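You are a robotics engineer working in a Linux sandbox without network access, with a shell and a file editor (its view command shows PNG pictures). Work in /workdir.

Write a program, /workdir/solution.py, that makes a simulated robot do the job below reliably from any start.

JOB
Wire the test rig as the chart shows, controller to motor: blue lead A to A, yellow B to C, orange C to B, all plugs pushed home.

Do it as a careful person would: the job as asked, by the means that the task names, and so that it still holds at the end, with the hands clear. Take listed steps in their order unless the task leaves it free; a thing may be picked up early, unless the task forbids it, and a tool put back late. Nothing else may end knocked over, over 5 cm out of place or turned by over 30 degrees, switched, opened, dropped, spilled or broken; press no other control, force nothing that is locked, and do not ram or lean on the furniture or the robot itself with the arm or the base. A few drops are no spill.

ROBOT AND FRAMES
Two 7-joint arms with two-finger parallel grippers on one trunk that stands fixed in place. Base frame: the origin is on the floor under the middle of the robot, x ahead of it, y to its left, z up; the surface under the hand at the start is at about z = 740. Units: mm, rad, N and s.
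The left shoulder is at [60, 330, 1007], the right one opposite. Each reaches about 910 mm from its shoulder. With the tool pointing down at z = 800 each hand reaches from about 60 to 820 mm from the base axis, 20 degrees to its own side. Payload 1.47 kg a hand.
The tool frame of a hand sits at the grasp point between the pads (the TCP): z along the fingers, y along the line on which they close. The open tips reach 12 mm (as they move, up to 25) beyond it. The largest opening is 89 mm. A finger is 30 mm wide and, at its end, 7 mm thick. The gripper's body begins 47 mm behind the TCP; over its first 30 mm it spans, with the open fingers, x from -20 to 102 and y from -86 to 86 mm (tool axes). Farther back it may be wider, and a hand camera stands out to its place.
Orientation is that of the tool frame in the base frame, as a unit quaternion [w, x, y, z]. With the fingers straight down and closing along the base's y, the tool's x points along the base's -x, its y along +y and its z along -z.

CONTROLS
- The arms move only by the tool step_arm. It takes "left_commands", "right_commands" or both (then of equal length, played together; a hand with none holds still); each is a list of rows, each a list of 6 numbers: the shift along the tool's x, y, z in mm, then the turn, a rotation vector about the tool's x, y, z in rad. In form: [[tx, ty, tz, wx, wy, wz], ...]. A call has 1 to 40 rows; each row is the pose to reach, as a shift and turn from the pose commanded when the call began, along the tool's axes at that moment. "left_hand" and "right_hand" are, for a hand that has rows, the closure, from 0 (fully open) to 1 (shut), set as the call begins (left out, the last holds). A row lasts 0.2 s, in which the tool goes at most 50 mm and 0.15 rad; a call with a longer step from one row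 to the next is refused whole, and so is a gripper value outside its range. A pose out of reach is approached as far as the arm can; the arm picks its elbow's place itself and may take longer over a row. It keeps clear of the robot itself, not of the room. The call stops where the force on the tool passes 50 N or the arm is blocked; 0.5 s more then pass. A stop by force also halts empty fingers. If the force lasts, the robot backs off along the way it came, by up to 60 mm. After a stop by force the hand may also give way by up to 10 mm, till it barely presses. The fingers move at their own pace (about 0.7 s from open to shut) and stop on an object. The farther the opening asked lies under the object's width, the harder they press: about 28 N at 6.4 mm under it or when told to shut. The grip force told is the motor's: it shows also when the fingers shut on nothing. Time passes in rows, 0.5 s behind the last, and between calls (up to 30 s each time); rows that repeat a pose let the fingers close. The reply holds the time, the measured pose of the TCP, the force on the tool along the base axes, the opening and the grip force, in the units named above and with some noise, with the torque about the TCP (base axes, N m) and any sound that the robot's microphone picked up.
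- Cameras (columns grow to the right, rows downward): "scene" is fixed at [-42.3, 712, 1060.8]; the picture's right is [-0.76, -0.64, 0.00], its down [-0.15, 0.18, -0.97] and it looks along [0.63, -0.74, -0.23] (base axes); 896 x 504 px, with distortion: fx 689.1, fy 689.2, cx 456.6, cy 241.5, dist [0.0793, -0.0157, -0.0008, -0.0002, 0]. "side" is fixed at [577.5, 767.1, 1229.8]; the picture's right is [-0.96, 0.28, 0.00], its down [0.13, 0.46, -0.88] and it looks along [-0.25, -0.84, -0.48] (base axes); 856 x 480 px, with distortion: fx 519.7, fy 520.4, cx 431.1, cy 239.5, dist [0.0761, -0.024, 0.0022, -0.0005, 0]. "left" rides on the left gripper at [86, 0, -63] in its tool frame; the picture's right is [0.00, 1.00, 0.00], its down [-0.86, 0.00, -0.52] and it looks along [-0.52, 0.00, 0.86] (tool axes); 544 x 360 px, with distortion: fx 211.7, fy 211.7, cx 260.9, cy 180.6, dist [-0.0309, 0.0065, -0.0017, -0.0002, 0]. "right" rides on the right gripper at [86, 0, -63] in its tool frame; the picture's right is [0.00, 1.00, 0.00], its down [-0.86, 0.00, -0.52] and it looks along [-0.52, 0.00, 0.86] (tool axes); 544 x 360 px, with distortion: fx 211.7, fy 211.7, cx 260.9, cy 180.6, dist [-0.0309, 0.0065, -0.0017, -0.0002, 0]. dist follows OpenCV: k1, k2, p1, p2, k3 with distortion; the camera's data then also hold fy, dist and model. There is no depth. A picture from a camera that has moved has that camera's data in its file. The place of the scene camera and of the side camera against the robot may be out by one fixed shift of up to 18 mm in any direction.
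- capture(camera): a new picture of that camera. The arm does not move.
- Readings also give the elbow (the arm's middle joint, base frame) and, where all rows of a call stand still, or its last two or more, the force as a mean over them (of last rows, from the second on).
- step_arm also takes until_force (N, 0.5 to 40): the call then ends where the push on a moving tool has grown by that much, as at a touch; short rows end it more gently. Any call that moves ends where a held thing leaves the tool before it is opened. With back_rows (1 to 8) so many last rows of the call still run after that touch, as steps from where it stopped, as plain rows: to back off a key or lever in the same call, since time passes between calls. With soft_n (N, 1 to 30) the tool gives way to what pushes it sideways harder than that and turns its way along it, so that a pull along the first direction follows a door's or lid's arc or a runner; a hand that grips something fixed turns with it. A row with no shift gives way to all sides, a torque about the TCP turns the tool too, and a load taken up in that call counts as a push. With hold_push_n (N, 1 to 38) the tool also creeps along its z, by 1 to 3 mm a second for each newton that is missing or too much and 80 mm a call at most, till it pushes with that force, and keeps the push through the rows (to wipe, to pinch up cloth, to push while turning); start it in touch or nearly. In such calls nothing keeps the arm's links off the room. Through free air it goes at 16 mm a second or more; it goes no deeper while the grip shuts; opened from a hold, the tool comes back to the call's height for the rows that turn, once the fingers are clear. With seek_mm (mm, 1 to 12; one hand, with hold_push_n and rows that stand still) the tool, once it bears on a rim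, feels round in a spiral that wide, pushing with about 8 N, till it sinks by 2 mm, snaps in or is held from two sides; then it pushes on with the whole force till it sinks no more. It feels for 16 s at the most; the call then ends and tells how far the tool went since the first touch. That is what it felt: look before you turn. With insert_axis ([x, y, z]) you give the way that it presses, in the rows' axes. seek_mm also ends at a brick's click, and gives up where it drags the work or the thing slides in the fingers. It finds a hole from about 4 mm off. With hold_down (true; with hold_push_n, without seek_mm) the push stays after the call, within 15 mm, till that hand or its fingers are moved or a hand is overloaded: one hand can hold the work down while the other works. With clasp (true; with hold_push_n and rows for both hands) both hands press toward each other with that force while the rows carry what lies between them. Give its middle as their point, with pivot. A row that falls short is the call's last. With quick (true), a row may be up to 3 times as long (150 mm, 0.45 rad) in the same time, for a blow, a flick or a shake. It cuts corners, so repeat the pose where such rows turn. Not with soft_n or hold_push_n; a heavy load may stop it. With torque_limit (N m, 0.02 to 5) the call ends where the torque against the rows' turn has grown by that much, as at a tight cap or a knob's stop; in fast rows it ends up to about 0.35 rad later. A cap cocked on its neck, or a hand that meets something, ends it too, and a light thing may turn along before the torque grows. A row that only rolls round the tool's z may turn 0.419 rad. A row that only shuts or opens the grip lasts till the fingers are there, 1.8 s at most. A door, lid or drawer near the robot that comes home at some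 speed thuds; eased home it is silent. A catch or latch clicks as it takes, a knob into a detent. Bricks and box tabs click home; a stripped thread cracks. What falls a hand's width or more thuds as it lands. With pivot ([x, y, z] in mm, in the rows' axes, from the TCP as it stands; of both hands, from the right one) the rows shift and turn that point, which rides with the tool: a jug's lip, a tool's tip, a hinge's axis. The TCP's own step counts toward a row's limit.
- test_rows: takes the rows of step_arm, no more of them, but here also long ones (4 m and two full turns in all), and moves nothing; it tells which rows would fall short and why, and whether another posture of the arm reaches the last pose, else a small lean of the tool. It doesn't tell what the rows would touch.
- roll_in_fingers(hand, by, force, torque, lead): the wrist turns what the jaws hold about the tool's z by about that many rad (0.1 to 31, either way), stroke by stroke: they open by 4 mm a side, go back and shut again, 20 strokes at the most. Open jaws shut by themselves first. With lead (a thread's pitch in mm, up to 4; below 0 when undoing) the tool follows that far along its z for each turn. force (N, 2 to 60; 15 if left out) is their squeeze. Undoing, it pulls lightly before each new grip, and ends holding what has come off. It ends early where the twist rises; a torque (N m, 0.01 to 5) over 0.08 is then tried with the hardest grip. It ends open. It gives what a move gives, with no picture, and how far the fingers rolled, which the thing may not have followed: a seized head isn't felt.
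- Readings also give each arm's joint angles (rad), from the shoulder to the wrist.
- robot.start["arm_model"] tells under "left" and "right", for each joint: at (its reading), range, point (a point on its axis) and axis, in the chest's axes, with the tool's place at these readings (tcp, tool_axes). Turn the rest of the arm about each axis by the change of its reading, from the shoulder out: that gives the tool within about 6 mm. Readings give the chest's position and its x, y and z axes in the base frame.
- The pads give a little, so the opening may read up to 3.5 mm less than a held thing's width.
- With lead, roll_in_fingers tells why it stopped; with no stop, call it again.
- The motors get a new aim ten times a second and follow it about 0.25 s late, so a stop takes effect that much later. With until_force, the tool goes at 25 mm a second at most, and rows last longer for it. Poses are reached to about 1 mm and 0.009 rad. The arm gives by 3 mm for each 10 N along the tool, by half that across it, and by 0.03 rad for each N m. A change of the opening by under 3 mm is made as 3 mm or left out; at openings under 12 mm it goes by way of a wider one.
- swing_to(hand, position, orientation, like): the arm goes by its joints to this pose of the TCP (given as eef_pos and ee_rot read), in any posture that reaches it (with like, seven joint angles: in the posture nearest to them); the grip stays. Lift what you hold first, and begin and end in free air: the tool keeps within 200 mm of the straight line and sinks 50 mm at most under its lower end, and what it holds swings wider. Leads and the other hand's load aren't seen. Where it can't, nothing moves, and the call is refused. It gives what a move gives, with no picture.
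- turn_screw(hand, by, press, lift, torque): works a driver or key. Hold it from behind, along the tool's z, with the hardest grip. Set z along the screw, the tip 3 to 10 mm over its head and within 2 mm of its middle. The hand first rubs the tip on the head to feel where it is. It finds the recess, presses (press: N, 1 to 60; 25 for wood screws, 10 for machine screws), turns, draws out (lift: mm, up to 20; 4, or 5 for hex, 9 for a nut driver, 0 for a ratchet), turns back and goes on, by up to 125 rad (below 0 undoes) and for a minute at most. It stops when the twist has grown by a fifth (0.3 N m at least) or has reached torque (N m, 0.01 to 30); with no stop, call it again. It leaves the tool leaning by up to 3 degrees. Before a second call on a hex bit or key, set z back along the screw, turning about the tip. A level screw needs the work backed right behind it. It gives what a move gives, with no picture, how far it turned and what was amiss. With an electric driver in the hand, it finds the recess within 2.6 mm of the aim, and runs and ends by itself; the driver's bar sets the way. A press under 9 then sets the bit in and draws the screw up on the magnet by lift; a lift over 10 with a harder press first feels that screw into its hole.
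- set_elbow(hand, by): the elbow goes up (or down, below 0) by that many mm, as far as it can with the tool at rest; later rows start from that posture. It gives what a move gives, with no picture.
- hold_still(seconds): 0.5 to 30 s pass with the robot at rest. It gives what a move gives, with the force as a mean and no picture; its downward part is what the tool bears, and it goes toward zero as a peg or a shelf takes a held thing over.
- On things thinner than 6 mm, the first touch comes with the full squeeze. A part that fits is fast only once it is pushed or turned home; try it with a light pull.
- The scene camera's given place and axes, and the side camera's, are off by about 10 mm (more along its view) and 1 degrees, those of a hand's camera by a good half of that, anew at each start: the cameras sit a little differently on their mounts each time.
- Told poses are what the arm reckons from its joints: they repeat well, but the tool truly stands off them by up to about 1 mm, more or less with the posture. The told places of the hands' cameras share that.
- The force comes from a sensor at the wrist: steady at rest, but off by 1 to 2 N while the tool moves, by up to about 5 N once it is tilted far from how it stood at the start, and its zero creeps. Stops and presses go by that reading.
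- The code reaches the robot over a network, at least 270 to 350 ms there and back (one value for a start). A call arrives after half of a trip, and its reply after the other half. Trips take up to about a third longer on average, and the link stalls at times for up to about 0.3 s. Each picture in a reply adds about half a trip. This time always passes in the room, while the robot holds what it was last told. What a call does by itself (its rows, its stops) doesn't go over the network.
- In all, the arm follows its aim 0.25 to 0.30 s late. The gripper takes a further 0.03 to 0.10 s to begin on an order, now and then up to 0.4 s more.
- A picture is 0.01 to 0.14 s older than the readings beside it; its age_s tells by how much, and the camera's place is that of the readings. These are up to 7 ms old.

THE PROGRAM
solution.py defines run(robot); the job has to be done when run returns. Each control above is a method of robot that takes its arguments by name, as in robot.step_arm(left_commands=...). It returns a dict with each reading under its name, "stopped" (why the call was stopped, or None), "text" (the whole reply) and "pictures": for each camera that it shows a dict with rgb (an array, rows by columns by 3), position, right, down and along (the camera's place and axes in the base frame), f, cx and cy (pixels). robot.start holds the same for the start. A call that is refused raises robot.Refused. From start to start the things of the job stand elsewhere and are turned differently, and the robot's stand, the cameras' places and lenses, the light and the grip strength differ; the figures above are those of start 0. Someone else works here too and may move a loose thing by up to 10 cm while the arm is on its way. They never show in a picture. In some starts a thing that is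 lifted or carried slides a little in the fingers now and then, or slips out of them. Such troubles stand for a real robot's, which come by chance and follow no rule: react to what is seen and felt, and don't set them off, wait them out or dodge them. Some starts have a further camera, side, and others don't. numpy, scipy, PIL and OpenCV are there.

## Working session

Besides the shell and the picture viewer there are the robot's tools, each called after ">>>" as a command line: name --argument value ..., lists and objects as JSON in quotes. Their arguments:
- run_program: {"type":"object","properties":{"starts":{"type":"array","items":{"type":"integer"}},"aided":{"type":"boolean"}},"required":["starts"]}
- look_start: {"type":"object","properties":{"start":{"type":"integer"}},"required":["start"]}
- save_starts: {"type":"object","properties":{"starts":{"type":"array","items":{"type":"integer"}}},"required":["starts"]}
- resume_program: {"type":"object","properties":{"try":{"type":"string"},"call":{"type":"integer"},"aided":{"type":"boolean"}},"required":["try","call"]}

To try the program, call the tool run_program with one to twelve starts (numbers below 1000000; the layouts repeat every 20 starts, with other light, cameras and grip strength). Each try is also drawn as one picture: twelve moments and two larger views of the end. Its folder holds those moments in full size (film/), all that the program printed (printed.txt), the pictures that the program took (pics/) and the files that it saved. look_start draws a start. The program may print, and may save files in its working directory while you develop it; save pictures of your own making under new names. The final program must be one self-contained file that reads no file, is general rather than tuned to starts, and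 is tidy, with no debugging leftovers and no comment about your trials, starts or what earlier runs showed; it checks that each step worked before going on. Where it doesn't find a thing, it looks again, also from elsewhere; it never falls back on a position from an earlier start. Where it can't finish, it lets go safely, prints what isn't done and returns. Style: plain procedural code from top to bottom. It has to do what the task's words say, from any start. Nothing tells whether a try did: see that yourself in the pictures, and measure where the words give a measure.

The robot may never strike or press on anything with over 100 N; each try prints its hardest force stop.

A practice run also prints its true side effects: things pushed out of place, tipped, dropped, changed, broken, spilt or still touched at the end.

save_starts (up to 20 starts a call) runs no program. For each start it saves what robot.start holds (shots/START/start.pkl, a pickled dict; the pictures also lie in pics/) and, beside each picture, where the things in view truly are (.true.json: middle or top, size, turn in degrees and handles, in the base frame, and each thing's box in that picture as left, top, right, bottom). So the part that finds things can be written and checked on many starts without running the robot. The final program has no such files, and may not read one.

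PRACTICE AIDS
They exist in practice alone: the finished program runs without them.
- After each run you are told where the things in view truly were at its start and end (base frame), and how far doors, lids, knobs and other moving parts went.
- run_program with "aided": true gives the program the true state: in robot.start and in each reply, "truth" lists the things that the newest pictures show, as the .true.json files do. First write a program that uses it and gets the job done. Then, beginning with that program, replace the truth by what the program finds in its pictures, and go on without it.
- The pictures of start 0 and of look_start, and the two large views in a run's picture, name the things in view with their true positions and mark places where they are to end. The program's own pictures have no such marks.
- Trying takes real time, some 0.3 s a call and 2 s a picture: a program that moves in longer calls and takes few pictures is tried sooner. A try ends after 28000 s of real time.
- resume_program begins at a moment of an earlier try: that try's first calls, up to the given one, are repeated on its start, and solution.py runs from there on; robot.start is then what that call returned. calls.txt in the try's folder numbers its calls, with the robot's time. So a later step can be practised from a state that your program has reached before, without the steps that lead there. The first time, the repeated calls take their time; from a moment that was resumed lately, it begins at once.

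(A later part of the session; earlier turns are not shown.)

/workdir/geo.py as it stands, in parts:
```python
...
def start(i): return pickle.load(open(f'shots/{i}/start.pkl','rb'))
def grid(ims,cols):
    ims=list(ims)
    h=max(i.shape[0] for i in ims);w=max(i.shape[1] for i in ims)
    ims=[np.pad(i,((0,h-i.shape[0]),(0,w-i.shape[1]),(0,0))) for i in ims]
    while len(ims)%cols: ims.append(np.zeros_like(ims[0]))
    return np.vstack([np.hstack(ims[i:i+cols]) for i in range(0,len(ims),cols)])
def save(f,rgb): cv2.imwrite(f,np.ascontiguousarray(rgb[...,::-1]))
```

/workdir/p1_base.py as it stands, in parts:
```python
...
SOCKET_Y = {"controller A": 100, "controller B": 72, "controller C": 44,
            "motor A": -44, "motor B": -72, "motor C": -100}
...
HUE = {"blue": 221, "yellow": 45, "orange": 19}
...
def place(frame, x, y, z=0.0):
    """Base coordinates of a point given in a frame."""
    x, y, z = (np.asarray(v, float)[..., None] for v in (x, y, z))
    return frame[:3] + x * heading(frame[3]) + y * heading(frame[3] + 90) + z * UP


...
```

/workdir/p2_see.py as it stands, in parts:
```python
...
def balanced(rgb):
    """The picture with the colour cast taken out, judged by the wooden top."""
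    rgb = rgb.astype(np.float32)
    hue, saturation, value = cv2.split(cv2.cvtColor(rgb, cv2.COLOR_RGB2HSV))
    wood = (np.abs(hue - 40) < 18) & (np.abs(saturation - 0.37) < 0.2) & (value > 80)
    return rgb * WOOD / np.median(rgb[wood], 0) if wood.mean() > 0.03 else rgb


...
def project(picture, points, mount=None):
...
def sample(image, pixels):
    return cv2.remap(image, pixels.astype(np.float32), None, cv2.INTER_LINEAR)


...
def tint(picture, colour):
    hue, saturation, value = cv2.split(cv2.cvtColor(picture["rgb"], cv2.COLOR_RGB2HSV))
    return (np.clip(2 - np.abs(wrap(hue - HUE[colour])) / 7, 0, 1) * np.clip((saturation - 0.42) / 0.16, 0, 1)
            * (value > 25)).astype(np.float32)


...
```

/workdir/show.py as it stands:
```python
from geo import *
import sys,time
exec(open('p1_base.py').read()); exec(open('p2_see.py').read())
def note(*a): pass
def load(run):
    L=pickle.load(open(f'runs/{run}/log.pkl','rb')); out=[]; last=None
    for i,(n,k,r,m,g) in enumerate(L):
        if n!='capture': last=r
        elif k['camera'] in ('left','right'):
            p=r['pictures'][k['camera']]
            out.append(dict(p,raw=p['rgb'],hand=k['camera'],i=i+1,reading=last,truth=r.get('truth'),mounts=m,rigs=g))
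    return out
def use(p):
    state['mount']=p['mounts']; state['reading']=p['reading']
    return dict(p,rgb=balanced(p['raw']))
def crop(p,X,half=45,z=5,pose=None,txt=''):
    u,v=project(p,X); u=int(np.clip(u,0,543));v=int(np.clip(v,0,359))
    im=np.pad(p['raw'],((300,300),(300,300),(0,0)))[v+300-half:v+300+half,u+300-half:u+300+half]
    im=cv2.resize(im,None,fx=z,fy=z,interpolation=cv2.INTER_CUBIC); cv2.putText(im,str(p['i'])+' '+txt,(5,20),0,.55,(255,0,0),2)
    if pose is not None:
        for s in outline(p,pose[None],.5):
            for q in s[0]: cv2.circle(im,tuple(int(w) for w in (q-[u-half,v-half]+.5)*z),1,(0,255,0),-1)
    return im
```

>>> run_program --starts '[5,6,7,8,9,11]' --aided true

```text
start 5: the program ran to its end; ended at 971 s after 474 calls; force stops 0; side effects: none; picture: runs/011_start5/film.png
truly, at the start (base frame, mm): blue phase lead middle [475.0, 294.0, 750.0]; blue bullet plug middle [557.0, 340.0, 753.0], turned -74.0 degrees; blue bullet plug middle [569.0, 298.0, 753.0], turned -74.0 degrees; yellow phase lead middle [450.0, 381.0, 750.0]; yellow bullet plug middle [532.0, 427.0, 753.0], turned -74.0 degrees; yellow bullet plug middle [544.0, 384.0, 753.0], turned -74.0 degrees; orange phase lead middle [457.0, -304.0, 750.0]; orange bullet plug middle [551.0, -313.0, 753.0], turned -109.0 degrees; orange bullet plug middle [537.0, -355.0, 753.0], turned -109.0 degrees; motor test rig middle [569.0, 41.0, 774.0], turned -87.0 degrees; second lead board middle [480.0, -312.0, 743.0], turned -109.0 degrees; first lead board middle [486.0, 344.0, 743.0], turned -74.0 degrees; wiring chart middle [780.0, 44.0, 873.0], turned -85.0 degrees
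truly, at the end (base frame, mm): blue phase lead middle [435.0, 58.0, 760.0]; blue bullet plug middle [511.0, -7.0, 776.0], turned -88.0 degrees; blue bullet plug middle [500.0, 135.0, 776.0], turned -83.0 degrees; yellow phase lead middle [440.0, 15.0, 766.0]; yellow bullet plug middle [516.0, -63.0, 776.0], turned -88.0 degrees; yellow bullet plug middle [502.0, 107.0, 776.0], turned -83.0 degrees; orange phase lead middle [420.0, -52.0, 761.0]; orange bullet plug middle [512.0, -36.0, 775.0], turned -87.0 degrees; orange bullet plug middle [500.0, -35.0, 788.0], turned -75.0 degrees; first lead board middle [486.0, 344.0, 743.0], turned -74.0 degrees; second lead board middle [480.0, -312.0, 743.0], turned -109.0 degrees; motor test rig middle [573.0, 41.0, 774.0], turned -85.0 degrees
A move was refused: row 1 steps farther than a row can; nothing moved
Not done: yellow lead in motor C, orange lead in controller C, orange lead in motor B
calls 473 min right elbow y -344.1 max left elbow y 344.2
212.1 AGAIN 4.07 | 438.7 MISSED | 469.7 MISSED | 495.5 MISSED | 520.0 MISSED | 534.7 PLUG MOVED [-133.81   31.93   -3.55] 173.11 | 543.9 MISSED | 570.6 MISSED | 595.3 MISSED | 610.2 MISSED | 640.4 MISSED | 655.9 MISSED | 794.0 LEVEL | 853.2 SEEK -1.72 | 893.5 SEEK -1.25 | 897.9 REGRASP

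start 6: the program ran to its end; ended at 869 s after 414 calls; force stops 0; side effects: none; picture: runs/011_start6/film.png
truly, at the start (base frame, mm): blue phase lead middle [437.0, 257.0, 750.0]; blue bullet plug middle [531.0, 259.0, 753.0], turned -103.0 degrees; blue bullet plug middle [522.0, 216.0, 753.0], turned -102.0 degrees; yellow phase lead middle [456.0, 346.0, 750.0]; yellow bullet plug middle [551.0, 347.0, 753.0], turned -103.0 degrees; yellow bullet plug middle [541.0, 304.0, 753.0], turned -102.0 degrees; orange phase lead middle [403.0, -358.0, 750.0]; orange bullet plug middle [498.0, -359.0, 753.0], turned -104.0 degrees; orange bullet plug middle [487.0, -402.0, 753.0], turned -104.0 degrees; first lead board middle [470.0, 296.0, 743.0], turned -103.0 degrees; motor test rig middle [506.0, -25.0, 774.0], turned -100.0 degrees; second lead board middle [427.0, -364.0, 743.0], turned -104.0 degrees; wiring chart middle [730.0, -47.0, 873.0], turned -88.0 degrees
truly, at the end (base frame, mm): blue phase lead middle [385.0, 28.0, 759.0]; blue bullet plug middle [438.0, -55.0, 776.0], turned -104.0 degrees; blue bullet plug middle [466.0, 85.0, 776.0], turned -99.0 degrees; yellow phase lead middle [374.0, -9.0, 768.0]; yellow bullet plug middle [427.0, -110.0, 776.0], turned -103.0 degrees; yellow bullet plug middle [461.0, 58.0, 776.0], turned -102.0 degrees; orange phase lead middle [365.0, -14.0, 777.0]; orange bullet plug middle [432.0, -83.0, 776.0], turned -102.0 degrees; orange bullet plug middle [455.0, 30.0, 776.0], turned -101.0 degrees; second lead board middle [427.0, -364.0, 743.0], turned -104.0 degrees; first lead board middle [470.0, 296.0, 743.0], turned -103.0 degrees; motor test rig middle [510.0, -25.0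, 774.0], turned -101.0 degrees
All six plugs are home.
calls 414 min right elbow y -359.1 max left elbow y 334.1
129.5 SEEK 4.35 | 145.4 AGAIN 4.54 | 195.6 AGAIN 3.0 | 263.9 MISSED | 432.6 AGAIN 4.08 | 655.3 AGAIN 4.77 | 784.4 AGAIN 4.64

start 7: the program ran to its end; ended at 704 s after 357 calls; force stops 0; side effects: none; picture: runs/011_start7/film.png
truly, at the start (base frame, mm): blue phase lead middle [533.0, 335.0, 750.0]; blue bullet plug middle [610.0, 389.0, 753.0], turned -69.0 degrees; blue bullet plug middle [626.0, 347.0, 753.0], turned -69.0 degrees; yellow phase lead middle [500.0, 419.0, 750.0]; yellow bullet plug middle [578.0, 473.0, 753.0], turned -69.0 degrees; yellow bullet plug middle [594.0, 431.0, 753.0], turned -69.0 degrees; orange phase lead middle [521.0, -237.0, 750.0]; orange bullet plug middle [610.0, -206.0, 753.0], turned -84.0 degrees; orange bullet plug middle [615.0, -250.0, 753.0], turned -84.0 degrees; first lead board middle [539.0, 386.0, 743.0], turned -69.0 degrees; second lead board middle [545.0, -235.0, 743.0], turned -84.0 degrees; motor test rig middle [607.0, 103.0, 774.0], turned -91.0 degrees
truly, at the end (base frame, mm): blue phase lead middle [475.0, 130.0, 760.0]; blue bullet plug middle [545.0, 59.0, 776.0], turned -92.0 degrees; blue bullet plug middle [545.0, 202.0, 776.0], turned -88.0 degrees; yellow phase lead middle [478.0, 90.0, 768.0]; yellow bullet plug middle [545.0, 3.0, 776.0], turned -92.0 degrees; yellow bullet plug middle [545.0, 175.0, 776.0], turned -92.0 degrees; orange phase lead middle [465.0, 85.0, 771.0]; orange bullet plug middle [545.0, 31.0, 776.0], turned -91.0 degrees; orange bullet plug middle [545.0, 147.0, 775.0], turned -90.0 degrees; first lead board middle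 [539.0, 386.0, 743.0], turned -69.0 degrees; second lead board middle [545.0, -235.0, 743.0], turned -84.0 degrees; motor test rig middle [609.0, 103.0, 774.0], turned -90.0 degrees
All six plugs are home.
calls 357 min right elbow y -326.0 max left elbow y 354.1
293.8 AGAIN 4.53 | 419.1 AGAIN 4.84 | 552.3 AGAIN 4.06

start 8: the program ran to its end; ended at 719 s after 354 calls; force stops 0; side effects: none; picture: runs/011_start8/film.png
truly, at the start (base frame, mm): blue phase lead middle [421.0, 325.0, 750.0]; blue bullet plug middle [515.0, 325.0, 753.0], turned -104.0 degrees; blue bullet plug middle [505.0, 282.0, 753.0], turned -104.0 degrees; yellow phase lead middle [442.0, 413.0, 750.0]; yellow bullet plug middle [536.0, 412.0, 753.0], turned -104.0 degrees; yellow bullet plug middle [526.0, 369.0, 753.0], turned -104.0 degrees; orange phase lead middle [436.0, -264.0, 750.0]; orange bullet plug middle [530.0, -279.0, 753.0], turned -113.0 degrees; orange bullet plug middle [513.0, -320.0, 753.0], turned -113.0 degrees; motor test rig middle [516.0, 52.0, 774.0], turned -85.0 degrees; wiring chart middle [703.0, 10.0, 873.0], turned -89.0 degrees; second lead board middle [459.0, -273.0, 743.0], turned -113.0 degrees; first lead board middle [455.0, 363.0, 743.0], turned -104.0 degrees
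truly, at the end (base frame, mm): blue phase lead middle [383.0, 63.0, 764.0]; blue bullet plug middle [459.0, 3.0, 776.0], turned -86.0 degrees; blue bullet plug middle [444.0, 144.0, 776.0], turned -82.0 degrees; yellow phase lead middle [383.0, 29.0, 764.0]; yellow bullet plug middle [465.0, -53.0, 776.0], turned -86.0 degrees; yellow bullet plug middle [447.0, 117.0, 776.0], turned -83.0 degrees; orange phase lead middle [377.0, 20.0, 774.0]; orange bullet plug middle [462.0, -25.0, 776.0], turned -86.0 degrees; orange bullet plug middle [450.0, 89.0, 776.0], turned -84.0 degrees; first lead board middle [455.0, 363.0, 743.0], turned -104.0 degrees; second lead board middle [459.0, -273.0, 743.0], turned -113.0 degrees; motor test rig middle [519.0, 53.0, 774.0], turned -84.0 degrees
All six plugs are home.
calls 354 min right elbow y -329.1 max left elbow y 355.9
215.8 AGAIN 4.6 | 345.0 AGAIN 3.55 | 650.3 AGAIN 4.6

start 9: the program ran to its end; ended at 744 s after 372 calls; force stops 0; side effects: none; picture: runs/011_start9/film.png
truly, at the start (base frame, mm): blue phase lead middle [477.0, 281.0, 750.0]; blue bullet plug middle [568.0, 306.0, 753.0], turned -88.0 degrees; blue bullet plug middle [570.0, 262.0, 753.0], turned -88.0 degrees; yellow phase lead middle [474.0, 371.0, 750.0]; yellow bullet plug middle [565.0, 396.0, 753.0], turned -88.0 degrees; yellow bullet plug middle [567.0, 352.0, 753.0], turned -88.0 degrees; orange phase lead middle [505.0, -370.0, 750.0]; orange bullet plug middle [579.0, -311.0, 753.0], turned -64.0 degrees; orange bullet plug middle [598.0, -351.0, 753.0], turned -64.0 degrees; motor test rig middle [560.0, -52.0, 774.0], turned -89.0 degrees; second lead board middle [528.0, -360.0, 743.0], turned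 -64.0 degrees; first lead board middle [500.0, 327.0, 743.0], turned -88.0 degrees; wiring chart middle [792.0, -6.0, 873.0], turned -95.0 degrees
truly, at the end (base frame, mm): blue phase lead middle [427.0, -30.0, 759.0]; blue bullet plug middle [498.0, -98.0, 776.0], turned -90.0 degrees; blue bullet plug middle [494.0, 45.0, 776.0], turned -86.0 degrees; yellow phase lead middle [428.0, -70.0, 767.0]; yellow bullet plug middle [500.0, -154.0, 776.0], turned -90.0 degrees; yellow bullet plug middle [495.0, 18.0, 775.0], turned -88.0 degrees; orange phase lead middle [418.0, -73.0, 774.0]; orange bullet plug middle [499.0, -126.0, 776.0], turned -89.0 degrees; orange bullet plug middle [496.0, -11.0, 776.0], turned -87.0 degrees; first lead board middle [500.0, 327.0, 743.0], turned -88.0 degrees; second lead board middle [528.0, -360.0, 743.0], turned -64.0 degrees; motor test rig middle [562.0, -52.0, 774.0], turned -88.0 degrees
All six plugs are home.
calls 372 min right elbow y -335.9 max left elbow y 340.1
134.6 AGAIN 3.22 | 340.6 AGAIN 4.29 | 551.8 AGAIN 4.99 | 678.8 AGAIN 5.01

start 11: the program ran to its end; ended at 781 s after 398 calls; force stops 0; side effects: none; picture: runs/011_start11/film.png
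truly, at the start (base frame, mm): blue phase lead middle [467.0, 178.0, 750.0]; blue bullet plug middle [552.0, 220.0, 753.0], turned -77.0 degrees; blue bullet plug middle [562.0, 177.0, 753.0], turned -77.0 degrees; yellow phase lead middle [447.0, 266.0, 750.0]; yellow bullet plug middle [532.0, 308.0, 753.0], turned -77.0 degrees; yellow bullet plug middle [542.0, 265.0, 753.0], turned -77.0 degrees; orange phase lead middle [485.0, -354.0, 750.0]; orange bullet plug middle [563.0, -301.0, 753.0], turned -69.0 degrees; orange bullet plug middle [579.0, -342.0, 753.0], turned -69.0 degrees; second lead board middle [508.0, -346.0, 743.0], turned -69.0 degrees; motor test rig middle [587.0, -44.0, 774.0], turned -91.0 degrees; first lead board middle [481.0, 228.0, 743.0], turned -77.0 degrees; wiring chart middle [774.0, -47.0, 873.0], turned -86.0 degrees
truly, at the end (base frame, mm): blue phase lead middle [455.0, -26.0, 762.0]; blue bullet plug middle [523.0, -88.0, 776.0], turned -89.0 degrees; blue bullet plug middle [523.0, 56.0, 775.0], turned -88.0 degrees; yellow phase lead middle [464.0, -53.0, 767.0]; yellow bullet plug middle [523.0, 28.0, 775.0], turned -89.0 degrees; yellow bullet plug middle [522.0, -143.0, 776.0], turned -93.0 degrees; orange phase lead middle [445.0, -58.0, 767.0]; orange bullet plug middle [523.0, -115.0, 776.0], turned -91.0 degrees; orange bullet plug middle [523.0, 0.0, 776.0], turned -90.0 degrees; second lead board middle [508.0, -346.0, 743.0], turned -69.0 degrees; first lead board middle [481.0, 228.0, 743.0], turned -77.0 degrees; motor test rig middle [588.0, -44.0, 774.0], turned -90.0 degrees
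All six plugs are home.
calls 398 min right elbow y -334.2 max left elbow y 328.1
131.2 AGAIN 4.24 | 261.9 AGAIN 3.95 | 320.4 PLUG MOVED [ 2.97 44.13  2.23] -1.58 | 410.5 MISSED | 579.2 AGAIN 5.33 | 707.3 AGAIN 5.04
```

```bash
cd /workdir; python stats.py 011_start5 011_start6 011_start11 | cut -c1-150; grep -v "push \[" runs/011_start5/notes.txt | sed -n '/== yellow motor C/,$p' | cut -c1-175 | head -120
```

```text
011_start5
    66.5 == blue controller A left      | p1/0 peak 10 SNAP 9.4:8 9.6:12 9.6:14 9.5:4 seat -0.0
    138.2 == blue motor A left          | p1/1 R[-0.45 -1.79 -0.17] -0.04 peak 15 NOSNAP seat 4.1
    212.1 AGAIN 4.07                    | peak 15 SNAP 8.8:14 8.9:18 8.9:20 8.7:4 seat 0.1
    267.5 == yellow controller B left   | R[0.28 2.03 0.22] -0.01 p1/0 peak 12 SNAP 8.2:10 9.6:10 9.6:17 9.6:2 seat 1.6
    344.1 == yellow motor C left        | p0/0 peak 13 SNAP 11.0:12 13.3:12 15.0:12 15.0:4 R[ 1.93 -3.32 -0.4 ] 1.59
    432.0 == yellow motor C right       | MISSED
    465.8 == yellow motor C right       | MISSED
    491.7 == yellow motor C right       | MISSED
    516.3 == yellow motor C right       | MISSED
    527.8 == yellow motor C right       | MOVED MISSED
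    566.8 == yellow motor C right       | MISSED
    591.5 == yellow motor C right       | MISSED
    603.7 == yellow motor C right       | MISSED
    636.6 == yellow motor C right       | MISSED
    648.8 == yellow motor C right       | MISSED
    678.6 == orange motor B right       | p2/3 peak 10 SNAP 9.7:11 9.7:14 9.7:16 9.7:4
    753.3 == orange motor B right       | p19/9 LEVEL p-11/0 SEEK p-12/0 SEEK REGRASP
    924.0 == orange motor B right       | p-19/1
011_start6
    67.8 == blue controller A left      | p2/0 SEEK peak 15 NOSNAP seat 4.5
    145.4 AGAIN 4.54                    | R[ 3.39 1.66 -0.1 ] -1.64 peak 22 NOSNAP seat 3.0
    195.6 AGAIN 3.0                     | peak 16 SNAP 9.4:17 9.4:18 9.6:22 9.5:4 seat -0.3
    250.2 == blue motor A left          | MISSED
    274.1 == blue motor A left          | p2/0 peak 14 SNAP 8.7:10 9.6:14 9.6:18 9.8:4 seat -0.5
    362.0 == yellow controller B left   | p-0/0 peak 16 NOSNAP seat 4.1
    432.6 AGAIN 4.08                    | peak 15 SNAP 7.8:12 9.3:14 9.3:18 9.3:2 seat 0.2
    484.3 == yellow motor C left        | p1/0 peak 8 SNAP 9.2:7 9.7:9 9.7:14 9.8:3 seat 0.2
    583.1 == orange motor B right       | p3/0 peak 15 NOSNAP seat 4.8
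    655.3 AGAIN 4.77                    | peak 15 SNAP 7.6:14 8.0:17 8.1:20 8.2:5 seat 0.3
    707.8 == orange controller C right  | p4/0 peak 15 NOSNAP seat 4.6
    784.4 AGAIN 4.64                    | peak 19 SNAP 8.3:15 8.4:18 8.5:23 8.5:4 seat 0.1
011_start11
    66.1 == blue controller A left      | p6/5 peak 17 NOSNAP seat 4.2
    131.2 AGAIN 4.24                    | peak 19 SNAP 8.5:17 9.7:18 9.8:20 9.8:4 seat -0.2
    186.1 == blue motor A left          | p1/0 R[ 1.64 -0.69 -0.23] -0.18 peak 16 NOSNAP seat 4.0
    261.9 AGAIN 3.95                    | peak 18 SNAP 8.6:15 9.6:17 9.7:21 9.7:4 seat -0.3
    317.5 == yellow controller B left   | MOVED R[-1. 0.75 -0.06] 0.02 p3/0 peak 10 SNAP 9.2:10 9.7:14 9.6:17 9.8:3 seat 0.7
    397.6 == yellow motor C left        | MISSED
    420.5 == yellow motor C left        | p1/0 peak 9 SNAP 9.7:9 10.9:12 11.0:13 11.0:4 R[ 1.53 -1.16 0.2 ] 0.33 seat 1.2
    513.2 == orange motor B right       | p2/0 peak 15 NOSNAP seat 5.3
    579.2 AGAIN 5.33                    | peak 20 SNAP 7.7:15 7.9:19 7.9:23 7.8:3 seat 0.5
    633.0 == orange controller C right  | p2/2 R[-1.15 0.87 0.07] 0.18 peak 16 NOSNAP seat 5.0
    707.3 AGAIN 5.04                    | peak 19 SNAP 7.6:14 8.2:17 8.1:22 8.1:5 seat 0.7 R[ 0.57 -1.11 -0.16] -0.13
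 344.1 == yellow motor C left
 347.9 free yellow [(1.69, array([-92., 208., -23.]))]
 353.2 table yellow at [-91.95 208.19 -21.02] yaw 57.14 pitch -1.22 match 0.82 | TRUE off [-0.87 -1.28 -1.88] -0.26 0
 359.0 touch [-7.84 -0.77 17.32] 
 384.9 hand left [  7.18   1.22 -21.43] pitch -2.77 match 0.82 gap 12.8 | TRUE [  9.52   0.12 -19.5 ] 0
 390.2 reach 2.03
 391.4 hand left [  9.01   1.21 -19.28] pitch 0.42 match 0.79 gap 12.8 | TRUE [  9.52   0.12 -19.5 ] 0
   [200 step_arm t=409.4] ['heard: snap']
 429.2 rig 4 [ 1.93 -3.32 -0.4 ] 1.59 0.13
 432.0 free yellow [(1.3, array([-129.,  -25.,  -27.]))]
 432.0 == yellow motor C right
 438.7 free yellow []
 438.7 MISSED
 449.9 search 0.91 [521.45  36.27 776.     4.52]
 453.2 free yellow []
 459.6 free yellow []
 465.8 free yellow [(1.42, array([-45., -74., -26.]))]
 465.8 == yellow motor C right
 469.7 free yellow []
 469.7 MISSED
 474.1 search 0.88 [522.03  36.42 776.     4.43]
 477.5 free yellow []
 484.7 free yellow []
 491.7 free yellow [(1.42, array([-44., -75., -26.]))]
 491.7 == yellow motor C right
 495.5 free yellow []
 495.5 MISSED
 499.9 search 0.91 [522.25  36.6  776.     4.38]
 503.4 free yellow []
 510.1 free yellow []
 516.3 free yellow [(1.43, array([-44., -74., -26.]))]
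 516.3 == yellow motor C right
 520.0 free yellow []
 520.0 MISSED
 524.4 search 0.92 [522.04  36.38 776.     4.44]
 527.8 free yellow [(1.23, array([-134.,  -13.,  -26.]))]
 527.8 == yellow motor C right
 534.7 free yellow [(1.27, array([ -36., -110.,  -30.]))]
 534.7 PLUG MOVED [-133.81   31.93   -3.55] 173.11
 543.9 free yellow []
 543.9 MISSED
 548.8 search 0.86 [522.05  36.45 776.     4.43]
 552.6 free yellow []
 559.7 free yellow []
 566.8 free yellow [(1.42, array([-44., -75., -26.]))]
 566.8 == yellow motor C right
 570.6 free yellow []
 570.6 MISSED
 575.1 search 0.92 [522.28  36.43 776.     4.48]
 578.7 free yellow []
 585.2 free yellow []
 591.5 free yellow [(1.39, array([-44., -75., -26.]))]
 591.5 == yellow motor C right
 595.3 free yellow []
 595.3 MISSED
 600.1 search 0.91 [522.37  36.4  776.     4.43]
 603.7 free yellow [(1.22, array([-136.,  -12.,  -28.]))]
 603.7 == yellow motor C right
 610.2 free yellow []
 610.2 MISSED
 618.4 search 0.89 [522.26  36.3  776.     4.42]
 622.3 free yellow []
 629.4 free yellow []
 636.6 free yellow [(1.45, array([-45., -74., -26.]))]
 636.6 == yellow motor C right
 640.4 free yellow []
 640.4 MISSED
 645.4 search 0.91 [522.51  36.5  776.     4.41]
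 648.8 free yellow [(1.21, array([-135.,  -13.,  -27.]))]
 648.8 == yellow motor C right
 655.9 free yellow []
 655.9 MISSED
 664.5 search 0.91 [522.33  36.79 776.     4.43]
 671.5 free orange []
 678.6 free orange [(1.77, array([  -1., -352.,  -26.])), (1.75, array([ -19., -393.,  -26.]))]
 678.6 == orange motor B right
 681.7 free orange [(1.86, array([ -15., -392.,  -24.])), (1.85, array([   2., -351.,  -24.]))]
 686.6 table orange at [   2.05 -351.54  -23.45] yaw -23.06 pitch 3.59 match 0.86 | TRUE off [0.42 1.09 0.45] -0.34 0
 692.0 touch [-7.13  0.34 19.75] 
 716.8 hand right [  5.29  -0.8  -20.48] pitch 1.18 match 0.68 gap 12.0 | TRUE [  7.47   0.65 -18.6 ] 3
 722.0 reach 1.86
 723.2 hand right [  6.93  -0.68 -18.83] pitch 2.49 match 0.66 gap 12.0 | TRUE [  7.47   0.65 -18.6 ] 3
   [370 step_arm t=738.2] ['heard: snap']
 753.3 free orange [(1.77, array([ -96., -206.,  -26.]))]
 753.3 == orange motor B right
 757.6 free orange [(1.83, array([ -97., -211.,  -25.])), (1.29, array([ -6., -46., -26.]))]
 763.2 table orange at [ -97.43 -210.95  -28.48] yaw -59.21 pitch 1.39 match 0.82 | TRUE off [-1.33  0.86 -1.49] -0.28 0
 769.4 touch [-7.2   1.22 17.81] 
 789.1 hand right [  4.87  -0.82 -20.94] pitch -0.46 match 0.67 gap 12.8 | TRUE [  5.8   -0.29 -20.1 ] 0
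 792.8 reach 27.14
 794.0 hand right [ 32.14  -0.82 -29.66] pitch 18.65 match 0.38 gap 12.4 | TRUE [ 43.     0.59 -26.1 ] 9
 794.0 LEVEL
 798.2 spot -46.0 -0.0 0.0
 810.0 laid [-52.13   0.99 -10.67] [-3.2 -2.2 12.4]
 822.6 hand right [  5.21  -0.72 -20.03] pitch -0.05 match 0.63 gap 12.0 | TRUE [  6.59  -0.33 -19.4 ] 0
 826.7 reach 16.35
 827.9 hand right [ 21.53   0.13 -22.03] pitch -11.43 match 0.25 gap 12.0 | TRUE [  6.59  -0.33 -19.4 ] 0
   [419 step_arm t=853.2] ['the right tool went since the first touch: [0.8, -4.7, -0.8]']
 853.2 SEEK -1.72
 863.4 hand right [  5.21  -0.56 -19.65] pitch 0.63 match 0.6 gap 12.0 | TRUE [  5.84   0.35 -18.9 ] 0
 867.5 reach 16.08
 868.7 hand right [ 21.13   0.03 -22.22] pitch -12.02 match 0.23 gap 12.0 | TRUE [  5.84   0.35 -18.9 ] 0
   [435 step_arm t=893.5] ['the right tool went since the first touch: [1.9, -7.4, 6.4]']
 893.5 SEEK -1.25
 897.9 REGRASP
 901.9 spot -46.0 -178.0 0.0
 914.1 laid [ -52.96 -177.6   -10.51] [-1.1  0.   0.4]
 920.1 search 0.92 [521.91  36.34 776.     4.58]
 924.0 free orange [(1.37, array([-17., -60., -24.])), (1.8, array([ -28., -159.,  -26.]))]
 924.0 == orange motor B right
 927.1 free orange [(1.46, array([-19., -55., -28.])), (1.66, array([ -29., -159.,  -25.]))]
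 932.4 table orange at [ -28.45 -158.77  -28.55] yaw -30.59 pitch 0.8 match 0.8 | TRUE off [-0.04  1.3  -1.46] 0.09 0
 938.3 touch [-7.47  0.55 17.84] 
 954.6 hand right [  7.2   -0.98 -20.  ] pitch 1.92 match 0.61 gap 12.4 | TRUE [  7.9   -0.32 -20.  ] 1
 958.3 reach 15.32
 959.6 hand right [ 22.7   -1.07 -17.66] pitch -19.3 match 0.3 gap 12.0 | TRUE [  7.9   -0.32 -20.  ] 1
```

View /workdir/runs/011_start5/film.png

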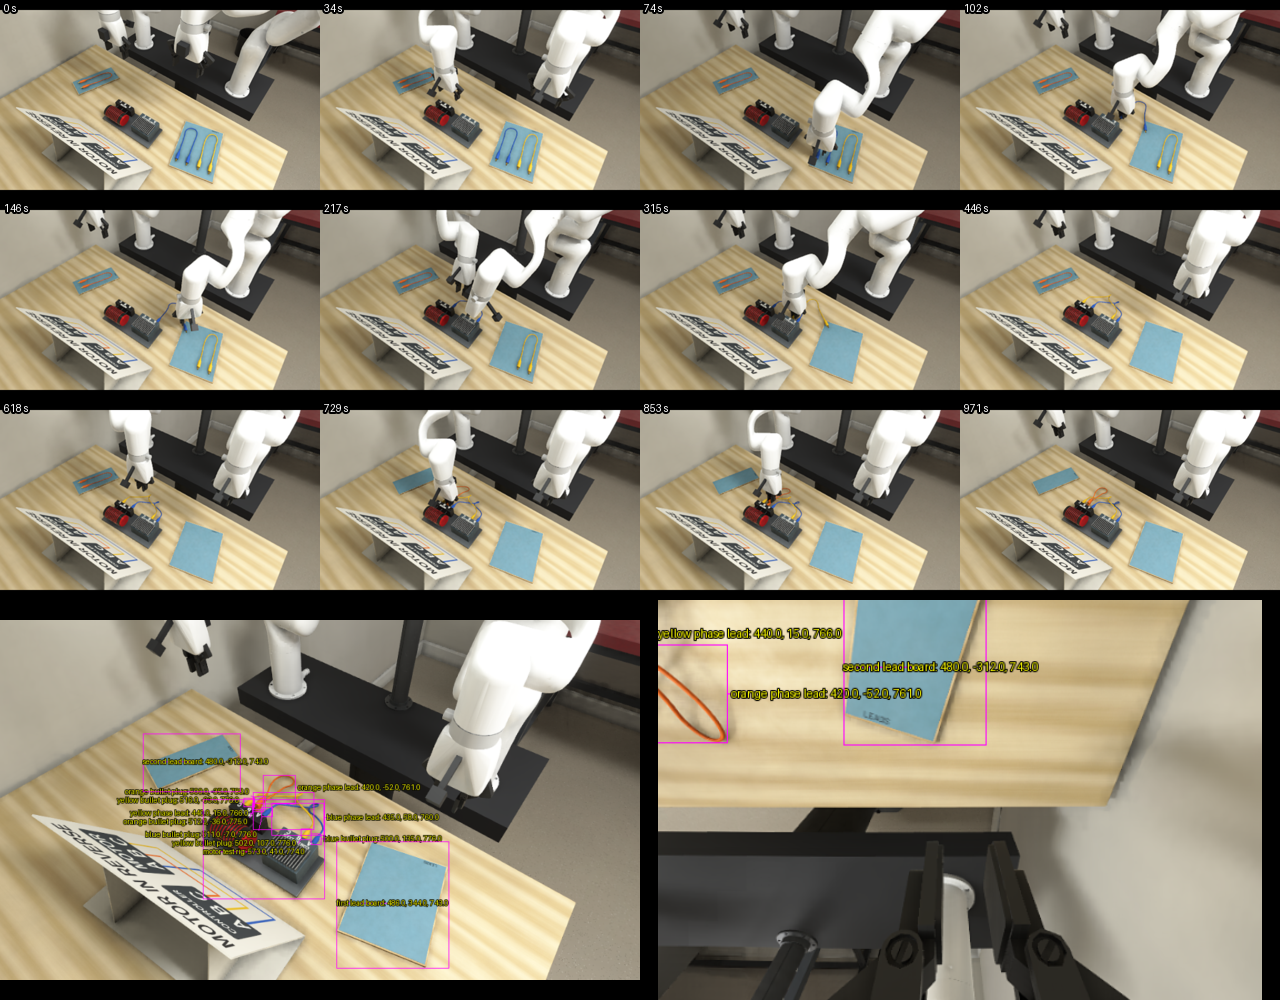

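```bash
cd /workdir && cat > t14.py <<'E'
from show import *
run=sys.argv[1]; ts=[float(v) for v in sys.argv[2:]]
P=load(run); ims=[]
for t in ts:
    p=min(P,key=lambda p:abs(p['reading']['time_s']-t)); q=use(p)
    ims+= [p['raw'], np.clip(q['rgb'],0,255).astype(np.uint8), (np.stack([tint(q,'orange'),tint(q,'yellow'),tint(q,'blue')],-1)*255).astype(np.uint8)]
    rig=p['rigs']
    hsv=cv2.cvtColor(q['rgb'],cv2.COLOR_RGB2HSV); hr=cv2.cvtColor(p['raw'].astype(np.float32),cv2.COLOR_RGB2HSV)
    print(p['i'],'gain',(q['rgb'].sum((0,1))/p['raw'].sum((0,1))).round(2))
    for name,y in SOCKET_Y.items():
        px=project(q,place(rig,*np.mgrid[-24:-10,y-3:y+4]))
        print('  ',name,np.median(sample(hsv,px),(0,1)).round(2),np.median(sample(hr,px),(0,1)).round(2),[round(float(sample(tint(q,c),px).mean()),2) for c in HUE])
save('v/a.png',grid(ims,3))
E
python t14.py 011_start5 428.5 749.5 340
```

```text
212 gain [0.94 0.91 0.87]
   controller A [0. 0. 0.] [0. 0. 0.] [0.0, 0.0, 0.0]
   controller B [ 54.43   0.59 238.86] [ 57.8    0.56 255.  ] [0.0, 0.57, 0.0]
   controller C [ 34.79   0.23 180.86] [ 36.87   0.17 193.08] [0.0, 0.0, 0.0]
   motor A [219.16   0.6  220.31] [219.59   0.63 252.83] [0.77, 0.0, 0.0]
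   motor B [ 36.73   0.33 175.37] [ 38.79   0.28 187.22] [0.0, 0.0, 0.0]
   motor C [ 56.52   0.59 238.79] [ 60.     0.56 255.  ] [0.0, 0.36, 0.0]
378 gain [0.92 0.9  0.87]
   controller A [221.94   0.62 183.92] [222.17   0.64 211.07] [0.98, 0.0, 0.0]
   controller B [ 47.35   0.78 232.79] [ 48.82   0.77 252.71] [0.0, 0.81, 0.0]
   controller C [ 36.63   0.26 173.17] [ 38.46   0.22 187.99] [0.0, 0.0, 0.0]
   motor A [220.93   0.65 215.79] [221.3    0.67 247.66] [0.92, 0.0, 0.0]
   motor B [ 29.75   0.65 234.9 ] [ 30.43   0.63 255.  ] [0.0, 0.01, 0.47]
   motor C [ 57.38   0.6  234.9 ] [ 60.     0.57 255.  ] [0.0, 0.2, 0.0]
168 gain [1.   0.98 1.  ]
   controller A [221.25   0.65 211.64] [220.45   0.65 211.64] [0.94, 0.0, 0.0]
   controller B [ 48.72   0.66 254.35] [ 49.96   0.66 254.35] [0.0, 0.9, 0.0]
   controller C [ 36.4   0.3 185.5] [ 39.11   0.3  185.5 ] [0.0, 0.0, 0.0]
   motor A [222.16   0.62 202.89] [221.32   0.62 202.89] [0.92, 0.0, 0.0]
   motor B [ 37.08   0.37 185.83] [ 39.33   0.37 185.83] [0.0, 0.0, 0.0]
   motor C [ 37.     0.34 215.58] [ 39.32   0.34 215.58] [0.0, 0.0, 0.0]
```

View /workdir/v/a.png

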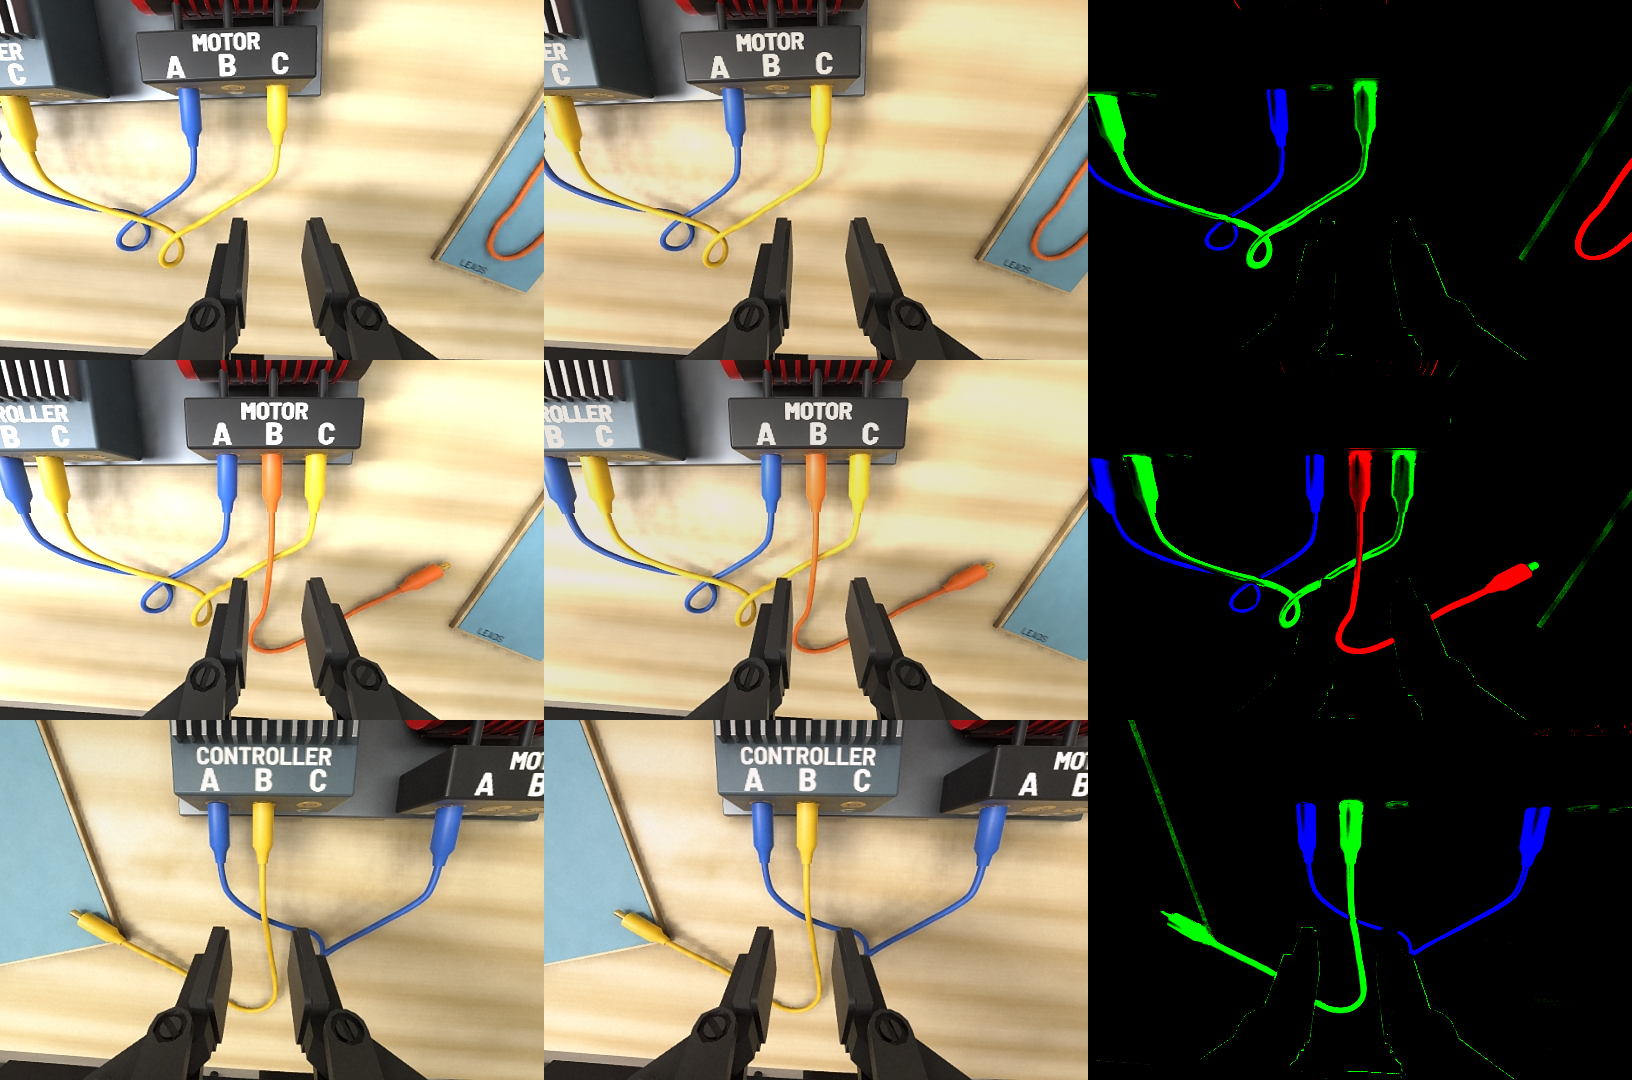

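>>> save_starts --starts '[20,21,22,23,24,25,26,27,28,29,30,31,32,33,34,35,36,37,38,39]'

```text
shots/20: start.pkl, pics/000_scene.true.json, pics/000_right.true.json, pics/000_left.true.json, pics/000_side.true.json
shots/21: start.pkl, pics/000_scene.true.json, pics/000_right.true.json, pics/000_left.true.json, pics/000_side.true.json
shots/22: start.pkl, pics/000_scene.true.json, pics/000_right.true.json, pics/000_left.true.json, pics/000_side.true.json
shots/23: start.pkl, pics/000_scene.true.json, pics/000_right.true.json, pics/000_left.true.json, pics/000_side.true.json
shots/24: start.pkl, pics/000_scene.true.json, pics/000_right.true.json, pics/000_left.true.json, pics/000_side.true.json
shots/25: start.pkl, pics/000_scene.true.json, pics/000_right.true.json, pics/000_left.true.json, pics/000_side.true.json
shots/26: start.pkl, pics/000_scene.true.json, pics/000_right.true.json, pics/000_left.true.json, pics/000_side.true.json
shots/27: start.pkl, pics/000_scene.true.json, pics/000_right.true.json, pics/000_left.true.json, pics/000_side.true.json
shots/28: start.pkl, pics/000_scene.true.json, pics/000_right.true.json, pics/000_left.true.json, pics/000_side.true.json
shots/29: start.pkl, pics/000_scene.true.json, pics/000_right.true.json, pics/000_left.true.json, pics/000_side.true.json
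shots/30: start.pkl, pics/000_scene.true.json, pics/000_right.true.json, pics/000_left.true.json, pics/000_side.true.json
shots/31: start.pkl, pics/000_scene.true.json, pics/000_right.true.json, pics/000_left.true.json, pics/000_side.true.json
shots/32: start.pkl, pics/000_scene.true.json, pics/000_right.true.json, pics/000_left.true.json, pics/000_side.true.json
shots/33: start.pkl, pics/000_scene.true.json, pics/000_right.true.json, pics/000_left.true.json, pics/000_side.true.json
shots/34: start.pkl, pics/000_scene.true.json, pics/000_right.true.json, pics/000_left.true.json, pics/000_side.true.json
shots/35: start.pkl, pics/000_scene.true.json, pics/000_right.true.json, pics/000_left.true.json, pics/000_side.true.json
shots/36: start.pkl, pics/000_scene.true.json, pics/000_right.true.json, pics/000_left.true.json, pics/000_side.true.json
shots/37: start.pkl, pics/000_scene.true.json, pics/000_right.true.json, pics/000_left.true.json, pics/000_side.true.json
shots/38: start.pkl, pics/000_scene.true.json, pics/000_right.true.json, pics/000_left.true.json, pics/000_side.true.json
shots/39: start.pkl, pics/000_scene.true.json, pics/000_right.true.json, pics/000_left.true.json, pics/000_side.true.json
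```

>>> save_starts --starts '[40,41,42,43,44,45,46,47,48,49,50,51,52,53,54,55,56,57,58,59]'

```text
shots/40: start.pkl, pics/000_scene.true.json, pics/000_right.true.json, pics/000_left.true.json, pics/000_side.true.json
shots/41: start.pkl, pics/000_scene.true.json, pics/000_right.true.json, pics/000_left.true.json, pics/000_side.true.json
shots/42: start.pkl, pics/000_scene.true.json, pics/000_right.true.json, pics/000_left.true.json, pics/000_side.true.json
shots/43: start.pkl, pics/000_scene.true.json, pics/000_right.true.json, pics/000_left.true.json, pics/000_side.true.json
shots/44: start.pkl, pics/000_scene.true.json, pics/000_right.true.json, pics/000_left.true.json, pics/000_side.true.json
shots/45: start.pkl, pics/000_scene.true.json, pics/000_right.true.json, pics/000_left.true.json, pics/000_side.true.json
shots/46: start.pkl, pics/000_scene.true.json, pics/000_right.true.json, pics/000_left.true.json, pics/000_side.true.json
shots/47: start.pkl, pics/000_scene.true.json, pics/000_right.true.json, pics/000_left.true.json, pics/000_side.true.json
shots/48: start.pkl, pics/000_scene.true.json, pics/000_right.true.json, pics/000_left.true.json, pics/000_side.true.json
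shots/49: start.pkl, pics/000_scene.true.json, pics/000_right.true.json, pics/000_left.true.json, pics/000_side.true.json
shots/50: start.pkl, pics/000_scene.true.json, pics/000_right.true.json, pics/000_left.true.json, pics/000_side.true.json
shots/51: start.pkl, pics/000_scene.true.json, pics/000_right.true.json, pics/000_left.true.json, pics/000_side.true.json
shots/52: start.pkl, pics/000_scene.true.json, pics/000_right.true.json, pics/000_left.true.json, pics/000_side.true.json
shots/53: start.pkl, pics/000_scene.true.json, pics/000_right.true.json, pics/000_left.true.json, pics/000_side.true.json
shots/54: start.pkl, pics/000_scene.true.json, pics/000_right.true.json, pics/000_left.true.json, pics/000_side.true.json
shots/55: start.pkl, pics/000_scene.true.json, pics/000_right.true.json, pics/000_left.true.json, pics/000_side.true.json
shots/56: start.pkl, pics/000_scene.true.json, pics/000_right.true.json, pics/000_left.true.json, pics/000_side.true.json
shots/57: start.pkl, pics/000_scene.true.json, pics/000_right.true.json, pics/000_left.true.json, pics/000_side.true.json
shots/58: start.pkl, pics/000_scene.true.json, pics/000_right.true.json, pics/000_left.true.json, pics/000_side.true.json
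shots/59: start.pkl, pics/000_scene.true.json, pics/000_right.true.json, pics/000_left.true.json, pics/000_side.true.json
```

>>> save_starts --starts '[60,61,62,63,64,65,66,67,68,69,70,71,72,73,74,75,76,77,78,79]'

```text
shots/60: start.pkl, pics/000_scene.true.json, pics/000_right.true.json, pics/000_left.true.json, pics/000_side.true.json
shots/61: start.pkl, pics/000_scene.true.json, pics/000_right.true.json, pics/000_left.true.json, pics/000_side.true.json
shots/62: start.pkl, pics/000_scene.true.json, pics/000_right.true.json, pics/000_left.true.json, pics/000_side.true.json
shots/63: start.pkl, pics/000_scene.true.json, pics/000_right.true.json, pics/000_left.true.json, pics/000_side.true.json
shots/64: start.pkl, pics/000_scene.true.json, pics/000_right.true.json, pics/000_left.true.json, pics/000_side.true.json
shots/65: start.pkl, pics/000_scene.true.json, pics/000_right.true.json, pics/000_left.true.json, pics/000_side.true.json
shots/66: start.pkl, pics/000_scene.true.json, pics/000_right.true.json, pics/000_left.true.json, pics/000_side.true.json
shots/67: start.pkl, pics/000_scene.true.json, pics/000_right.true.json, pics/000_left.true.json, pics/000_side.true.json
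shots/68: start.pkl, pics/000_scene.true.json, pics/000_right.true.json, pics/000_left.true.json, pics/000_side.true.json
shots/69: start.pkl, pics/000_scene.true.json, pics/000_right.true.json, pics/000_left.true.json, pics/000_side.true.json
shots/70: start.pkl, pics/000_scene.true.json, pics/000_right.true.json, pics/000_left.true.json, pics/000_side.true.json
shots/71: start.pkl, pics/000_scene.true.json, pics/000_right.true.json, pics/000_left.true.json, pics/000_side.true.json
shots/72: start.pkl, pics/000_scene.true.json, pics/000_right.true.json, pics/000_left.true.json, pics/000_side.true.json
shots/73: start.pkl, pics/000_scene.true.json, pics/000_right.true.json, pics/000_left.true.json, pics/000_side.true.json
shots/74: start.pkl, pics/000_scene.true.json, pics/000_right.true.json, pics/000_left.true.json, pics/000_side.true.json
shots/75: start.pkl, pics/000_scene.true.json, pics/000_right.true.json, pics/000_left.true.json, pics/000_side.true.json
shots/76: start.pkl, pics/000_scene.true.json, pics/000_right.true.json, pics/000_left.true.json, pics/000_side.true.json
shots/77: start.pkl, pics/000_scene.true.json, pics/000_right.true.json, pics/000_left.true.json, pics/000_side.true.json
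shots/78: start.pkl, pics/000_scene.true.json, pics/000_right.true.json, pics/000_left.true.json, pics/000_side.true.json
shots/79: start.pkl, pics/000_scene.true.json, pics/000_right.true.json, pics/000_left.true.json, pics/000_side.true.json
```

```bash
cd /workdir && cat > t15.py <<'E'
from show import *
rows=[]
for s in range(80):
    st=pickle.load(open(f'shots/{s}/start.pkl','rb'))
    for h in ('left','right'):
        rgb=st['pictures'][h]['rgb'].astype(np.float32)
        hue,sat,val=cv2.split(cv2.cvtColor(rgb,cv2.COLOR_RGB2HSV))
        wood=(np.abs(hue-40)<18)&(np.abs(sat-.37)<.2)&(val>80)
        w=np.median(rgb[wood],0)
        g=cv2.cvtColor(rgb,cv2.COLOR_RGB2GRAY); noise=np.median(np.abs(g-cv2.medianBlur(g,3))[wood])
        rows.append((s,h,*w,(rgb[wood][:,0]>=254).mean(),rgb.mean(),noise, np.percentile(np.abs(cv2.Sobel(g,-1,1,0)),99.7)/w[1]))
rows.sort(key=lambda r:-r[3])
for r in rows[:14]+rows[-8:]: print(r[0],r[1],np.round(r[2:],2))
print('sharp',[(r[0],r[1][0],round(float(r[-1]),2)) for r in sorted(rows,key=lambda r:r[-1])[:8]])
print('noise',[(r[0],r[1][0],round(float(r[-2]),2)) for r in sorted(rows,key=lambda r:-r[-2])[:8]])
print('cast',[(r[0],r[1][0],round(float(r[2]/r[4]),2)) for r in sorted(rows,key=lambda r:r[2]/r[4])[:5]+sorted(rows,key=lambda r:-r[2]/r[4])[:5]])
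print([ (r[0],r[1],np.round(r[2:],2)) for r in rows if r[0]==5])
for run in ('011_start5','011_start6','011_start7'):
  for h in ('left','right'):
    w=[]
    for p in load(run):
        if p['hand']==h:
            rgb=p['raw'].astype(np.float32); w.append((rgb.sum()/balanced(rgb).sum(),rgb.mean()))
    print(run,h,np.percentile(w,[0,50,100],axis=0).T.round(2).tolist())
E
python t15.py
```

```text
17 left [238.   204.   148.     0.24 158.14   0.41   3.05]
38 left [231.   200.   144.     0.14 156.38   0.81   3.19]
78 left [229.   199.   157.     0.19 164.05   0.69   3.21]
49 left [223.   198.   148.     0.16 163.45   0.7    2.91]
22 right [214.   194.   148.     0.16 168.64   0.89   3.22]
48 left [211.   194.   153.     0.   144.01   0.77   3.19]
10 left [210.   191.   145.     0.   145.29   0.47   2.76]
22 left [211.   191.   144.     0.01 149.87   0.6    2.92]
70 left [220.   186.   135.     0.05 151.09   0.41   3.  ]
77 left [202.   186.   152.     0.   152.58   0.41   3.16]
5 right [205.   185.   145.     0.13 166.44   0.3    3.67]
50 left [222.   185.   137.     0.18 153.87   0.47   3.14]
29 left [222.   183.   130.     0.03 149.59   0.3    2.83]
34 right [209.   183.   141.     0.13 164.38   0.41   3.43]
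18 left [144.   121.    92.     0.    99.04   0.41   3.52]
37 right [143.   121.    91.     0.   104.22   0.7    3.07]
40 right [145.   121.    87.     0.   106.4    0.11   3.35]
4 left [138.   119.    92.     0.    99.88   0.41   2.62]
55 right [136.   118.    92.     0.   101.9    0.83   2.63]
14 right [128.   115.    86.     0.    99.48   0.99   3.7 ]
61 right [128.   110.    80.     0.    91.78   0.11   2.79]
60 right [121.   101.    69.     0.    81.31   0.18   3.34]
sharp [(7, 'r', 1.99), (27, 'r', 2.08), (76, 'r', 2.21), (1, 'l', 2.24), (53, 'l', 2.27), (71, 'l', 2.33), (8, 'l', 2.34), (62, 'r', 2.34)]
noise [(29, 'r', 1.0), (64, 'l', 1.0), (50, 'r', 1.0), (14, 'r', 0.99), (13, 'r', 0.92), (26, 'l', 0.89), (63, 'l', 0.89), (22, 'r', 0.89)]
cast [(77, 'l', 1.33), (9, 'r', 1.34), (46, 'l', 1.34), (10, 'r', 1.36), (48, 'l', 1.38), (60, 'l', 1.82), (8, 'l', 1.79), (2, 'r', 1.76), (36, 'l', 1.76), (60, 'r', 1.75)]
[(5, 'right', array([205.  , 185.  , 145.  ,   0.13, 166.44,   0.3 ,   3.67])), (5, 'left', array([196.  , 173.  , 136.  ,   0.03, 143.09,   0.47,   3.57]))]
011_start5 left [[0.9, 1.05, 1.16], [117.2, 149.61, 178.42]]
011_start5 right [[0.98, 1.08, 1.17], [135.05, 161.91, 185.22]]
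011_start6 left [[0.79, 0.97, 1.07], [107.55, 140.11, 164.63]]
011_start6 right [[0.77, 0.88, 0.98], [109.27, 125.27, 147.14]]
011_start7 left [[0.66, 0.77, 0.93], [83.34, 113.03, 136.75]]
011_start7 right [[0.66, 0.72, 0.78], [91.15, 109.26, 124.18]]
```

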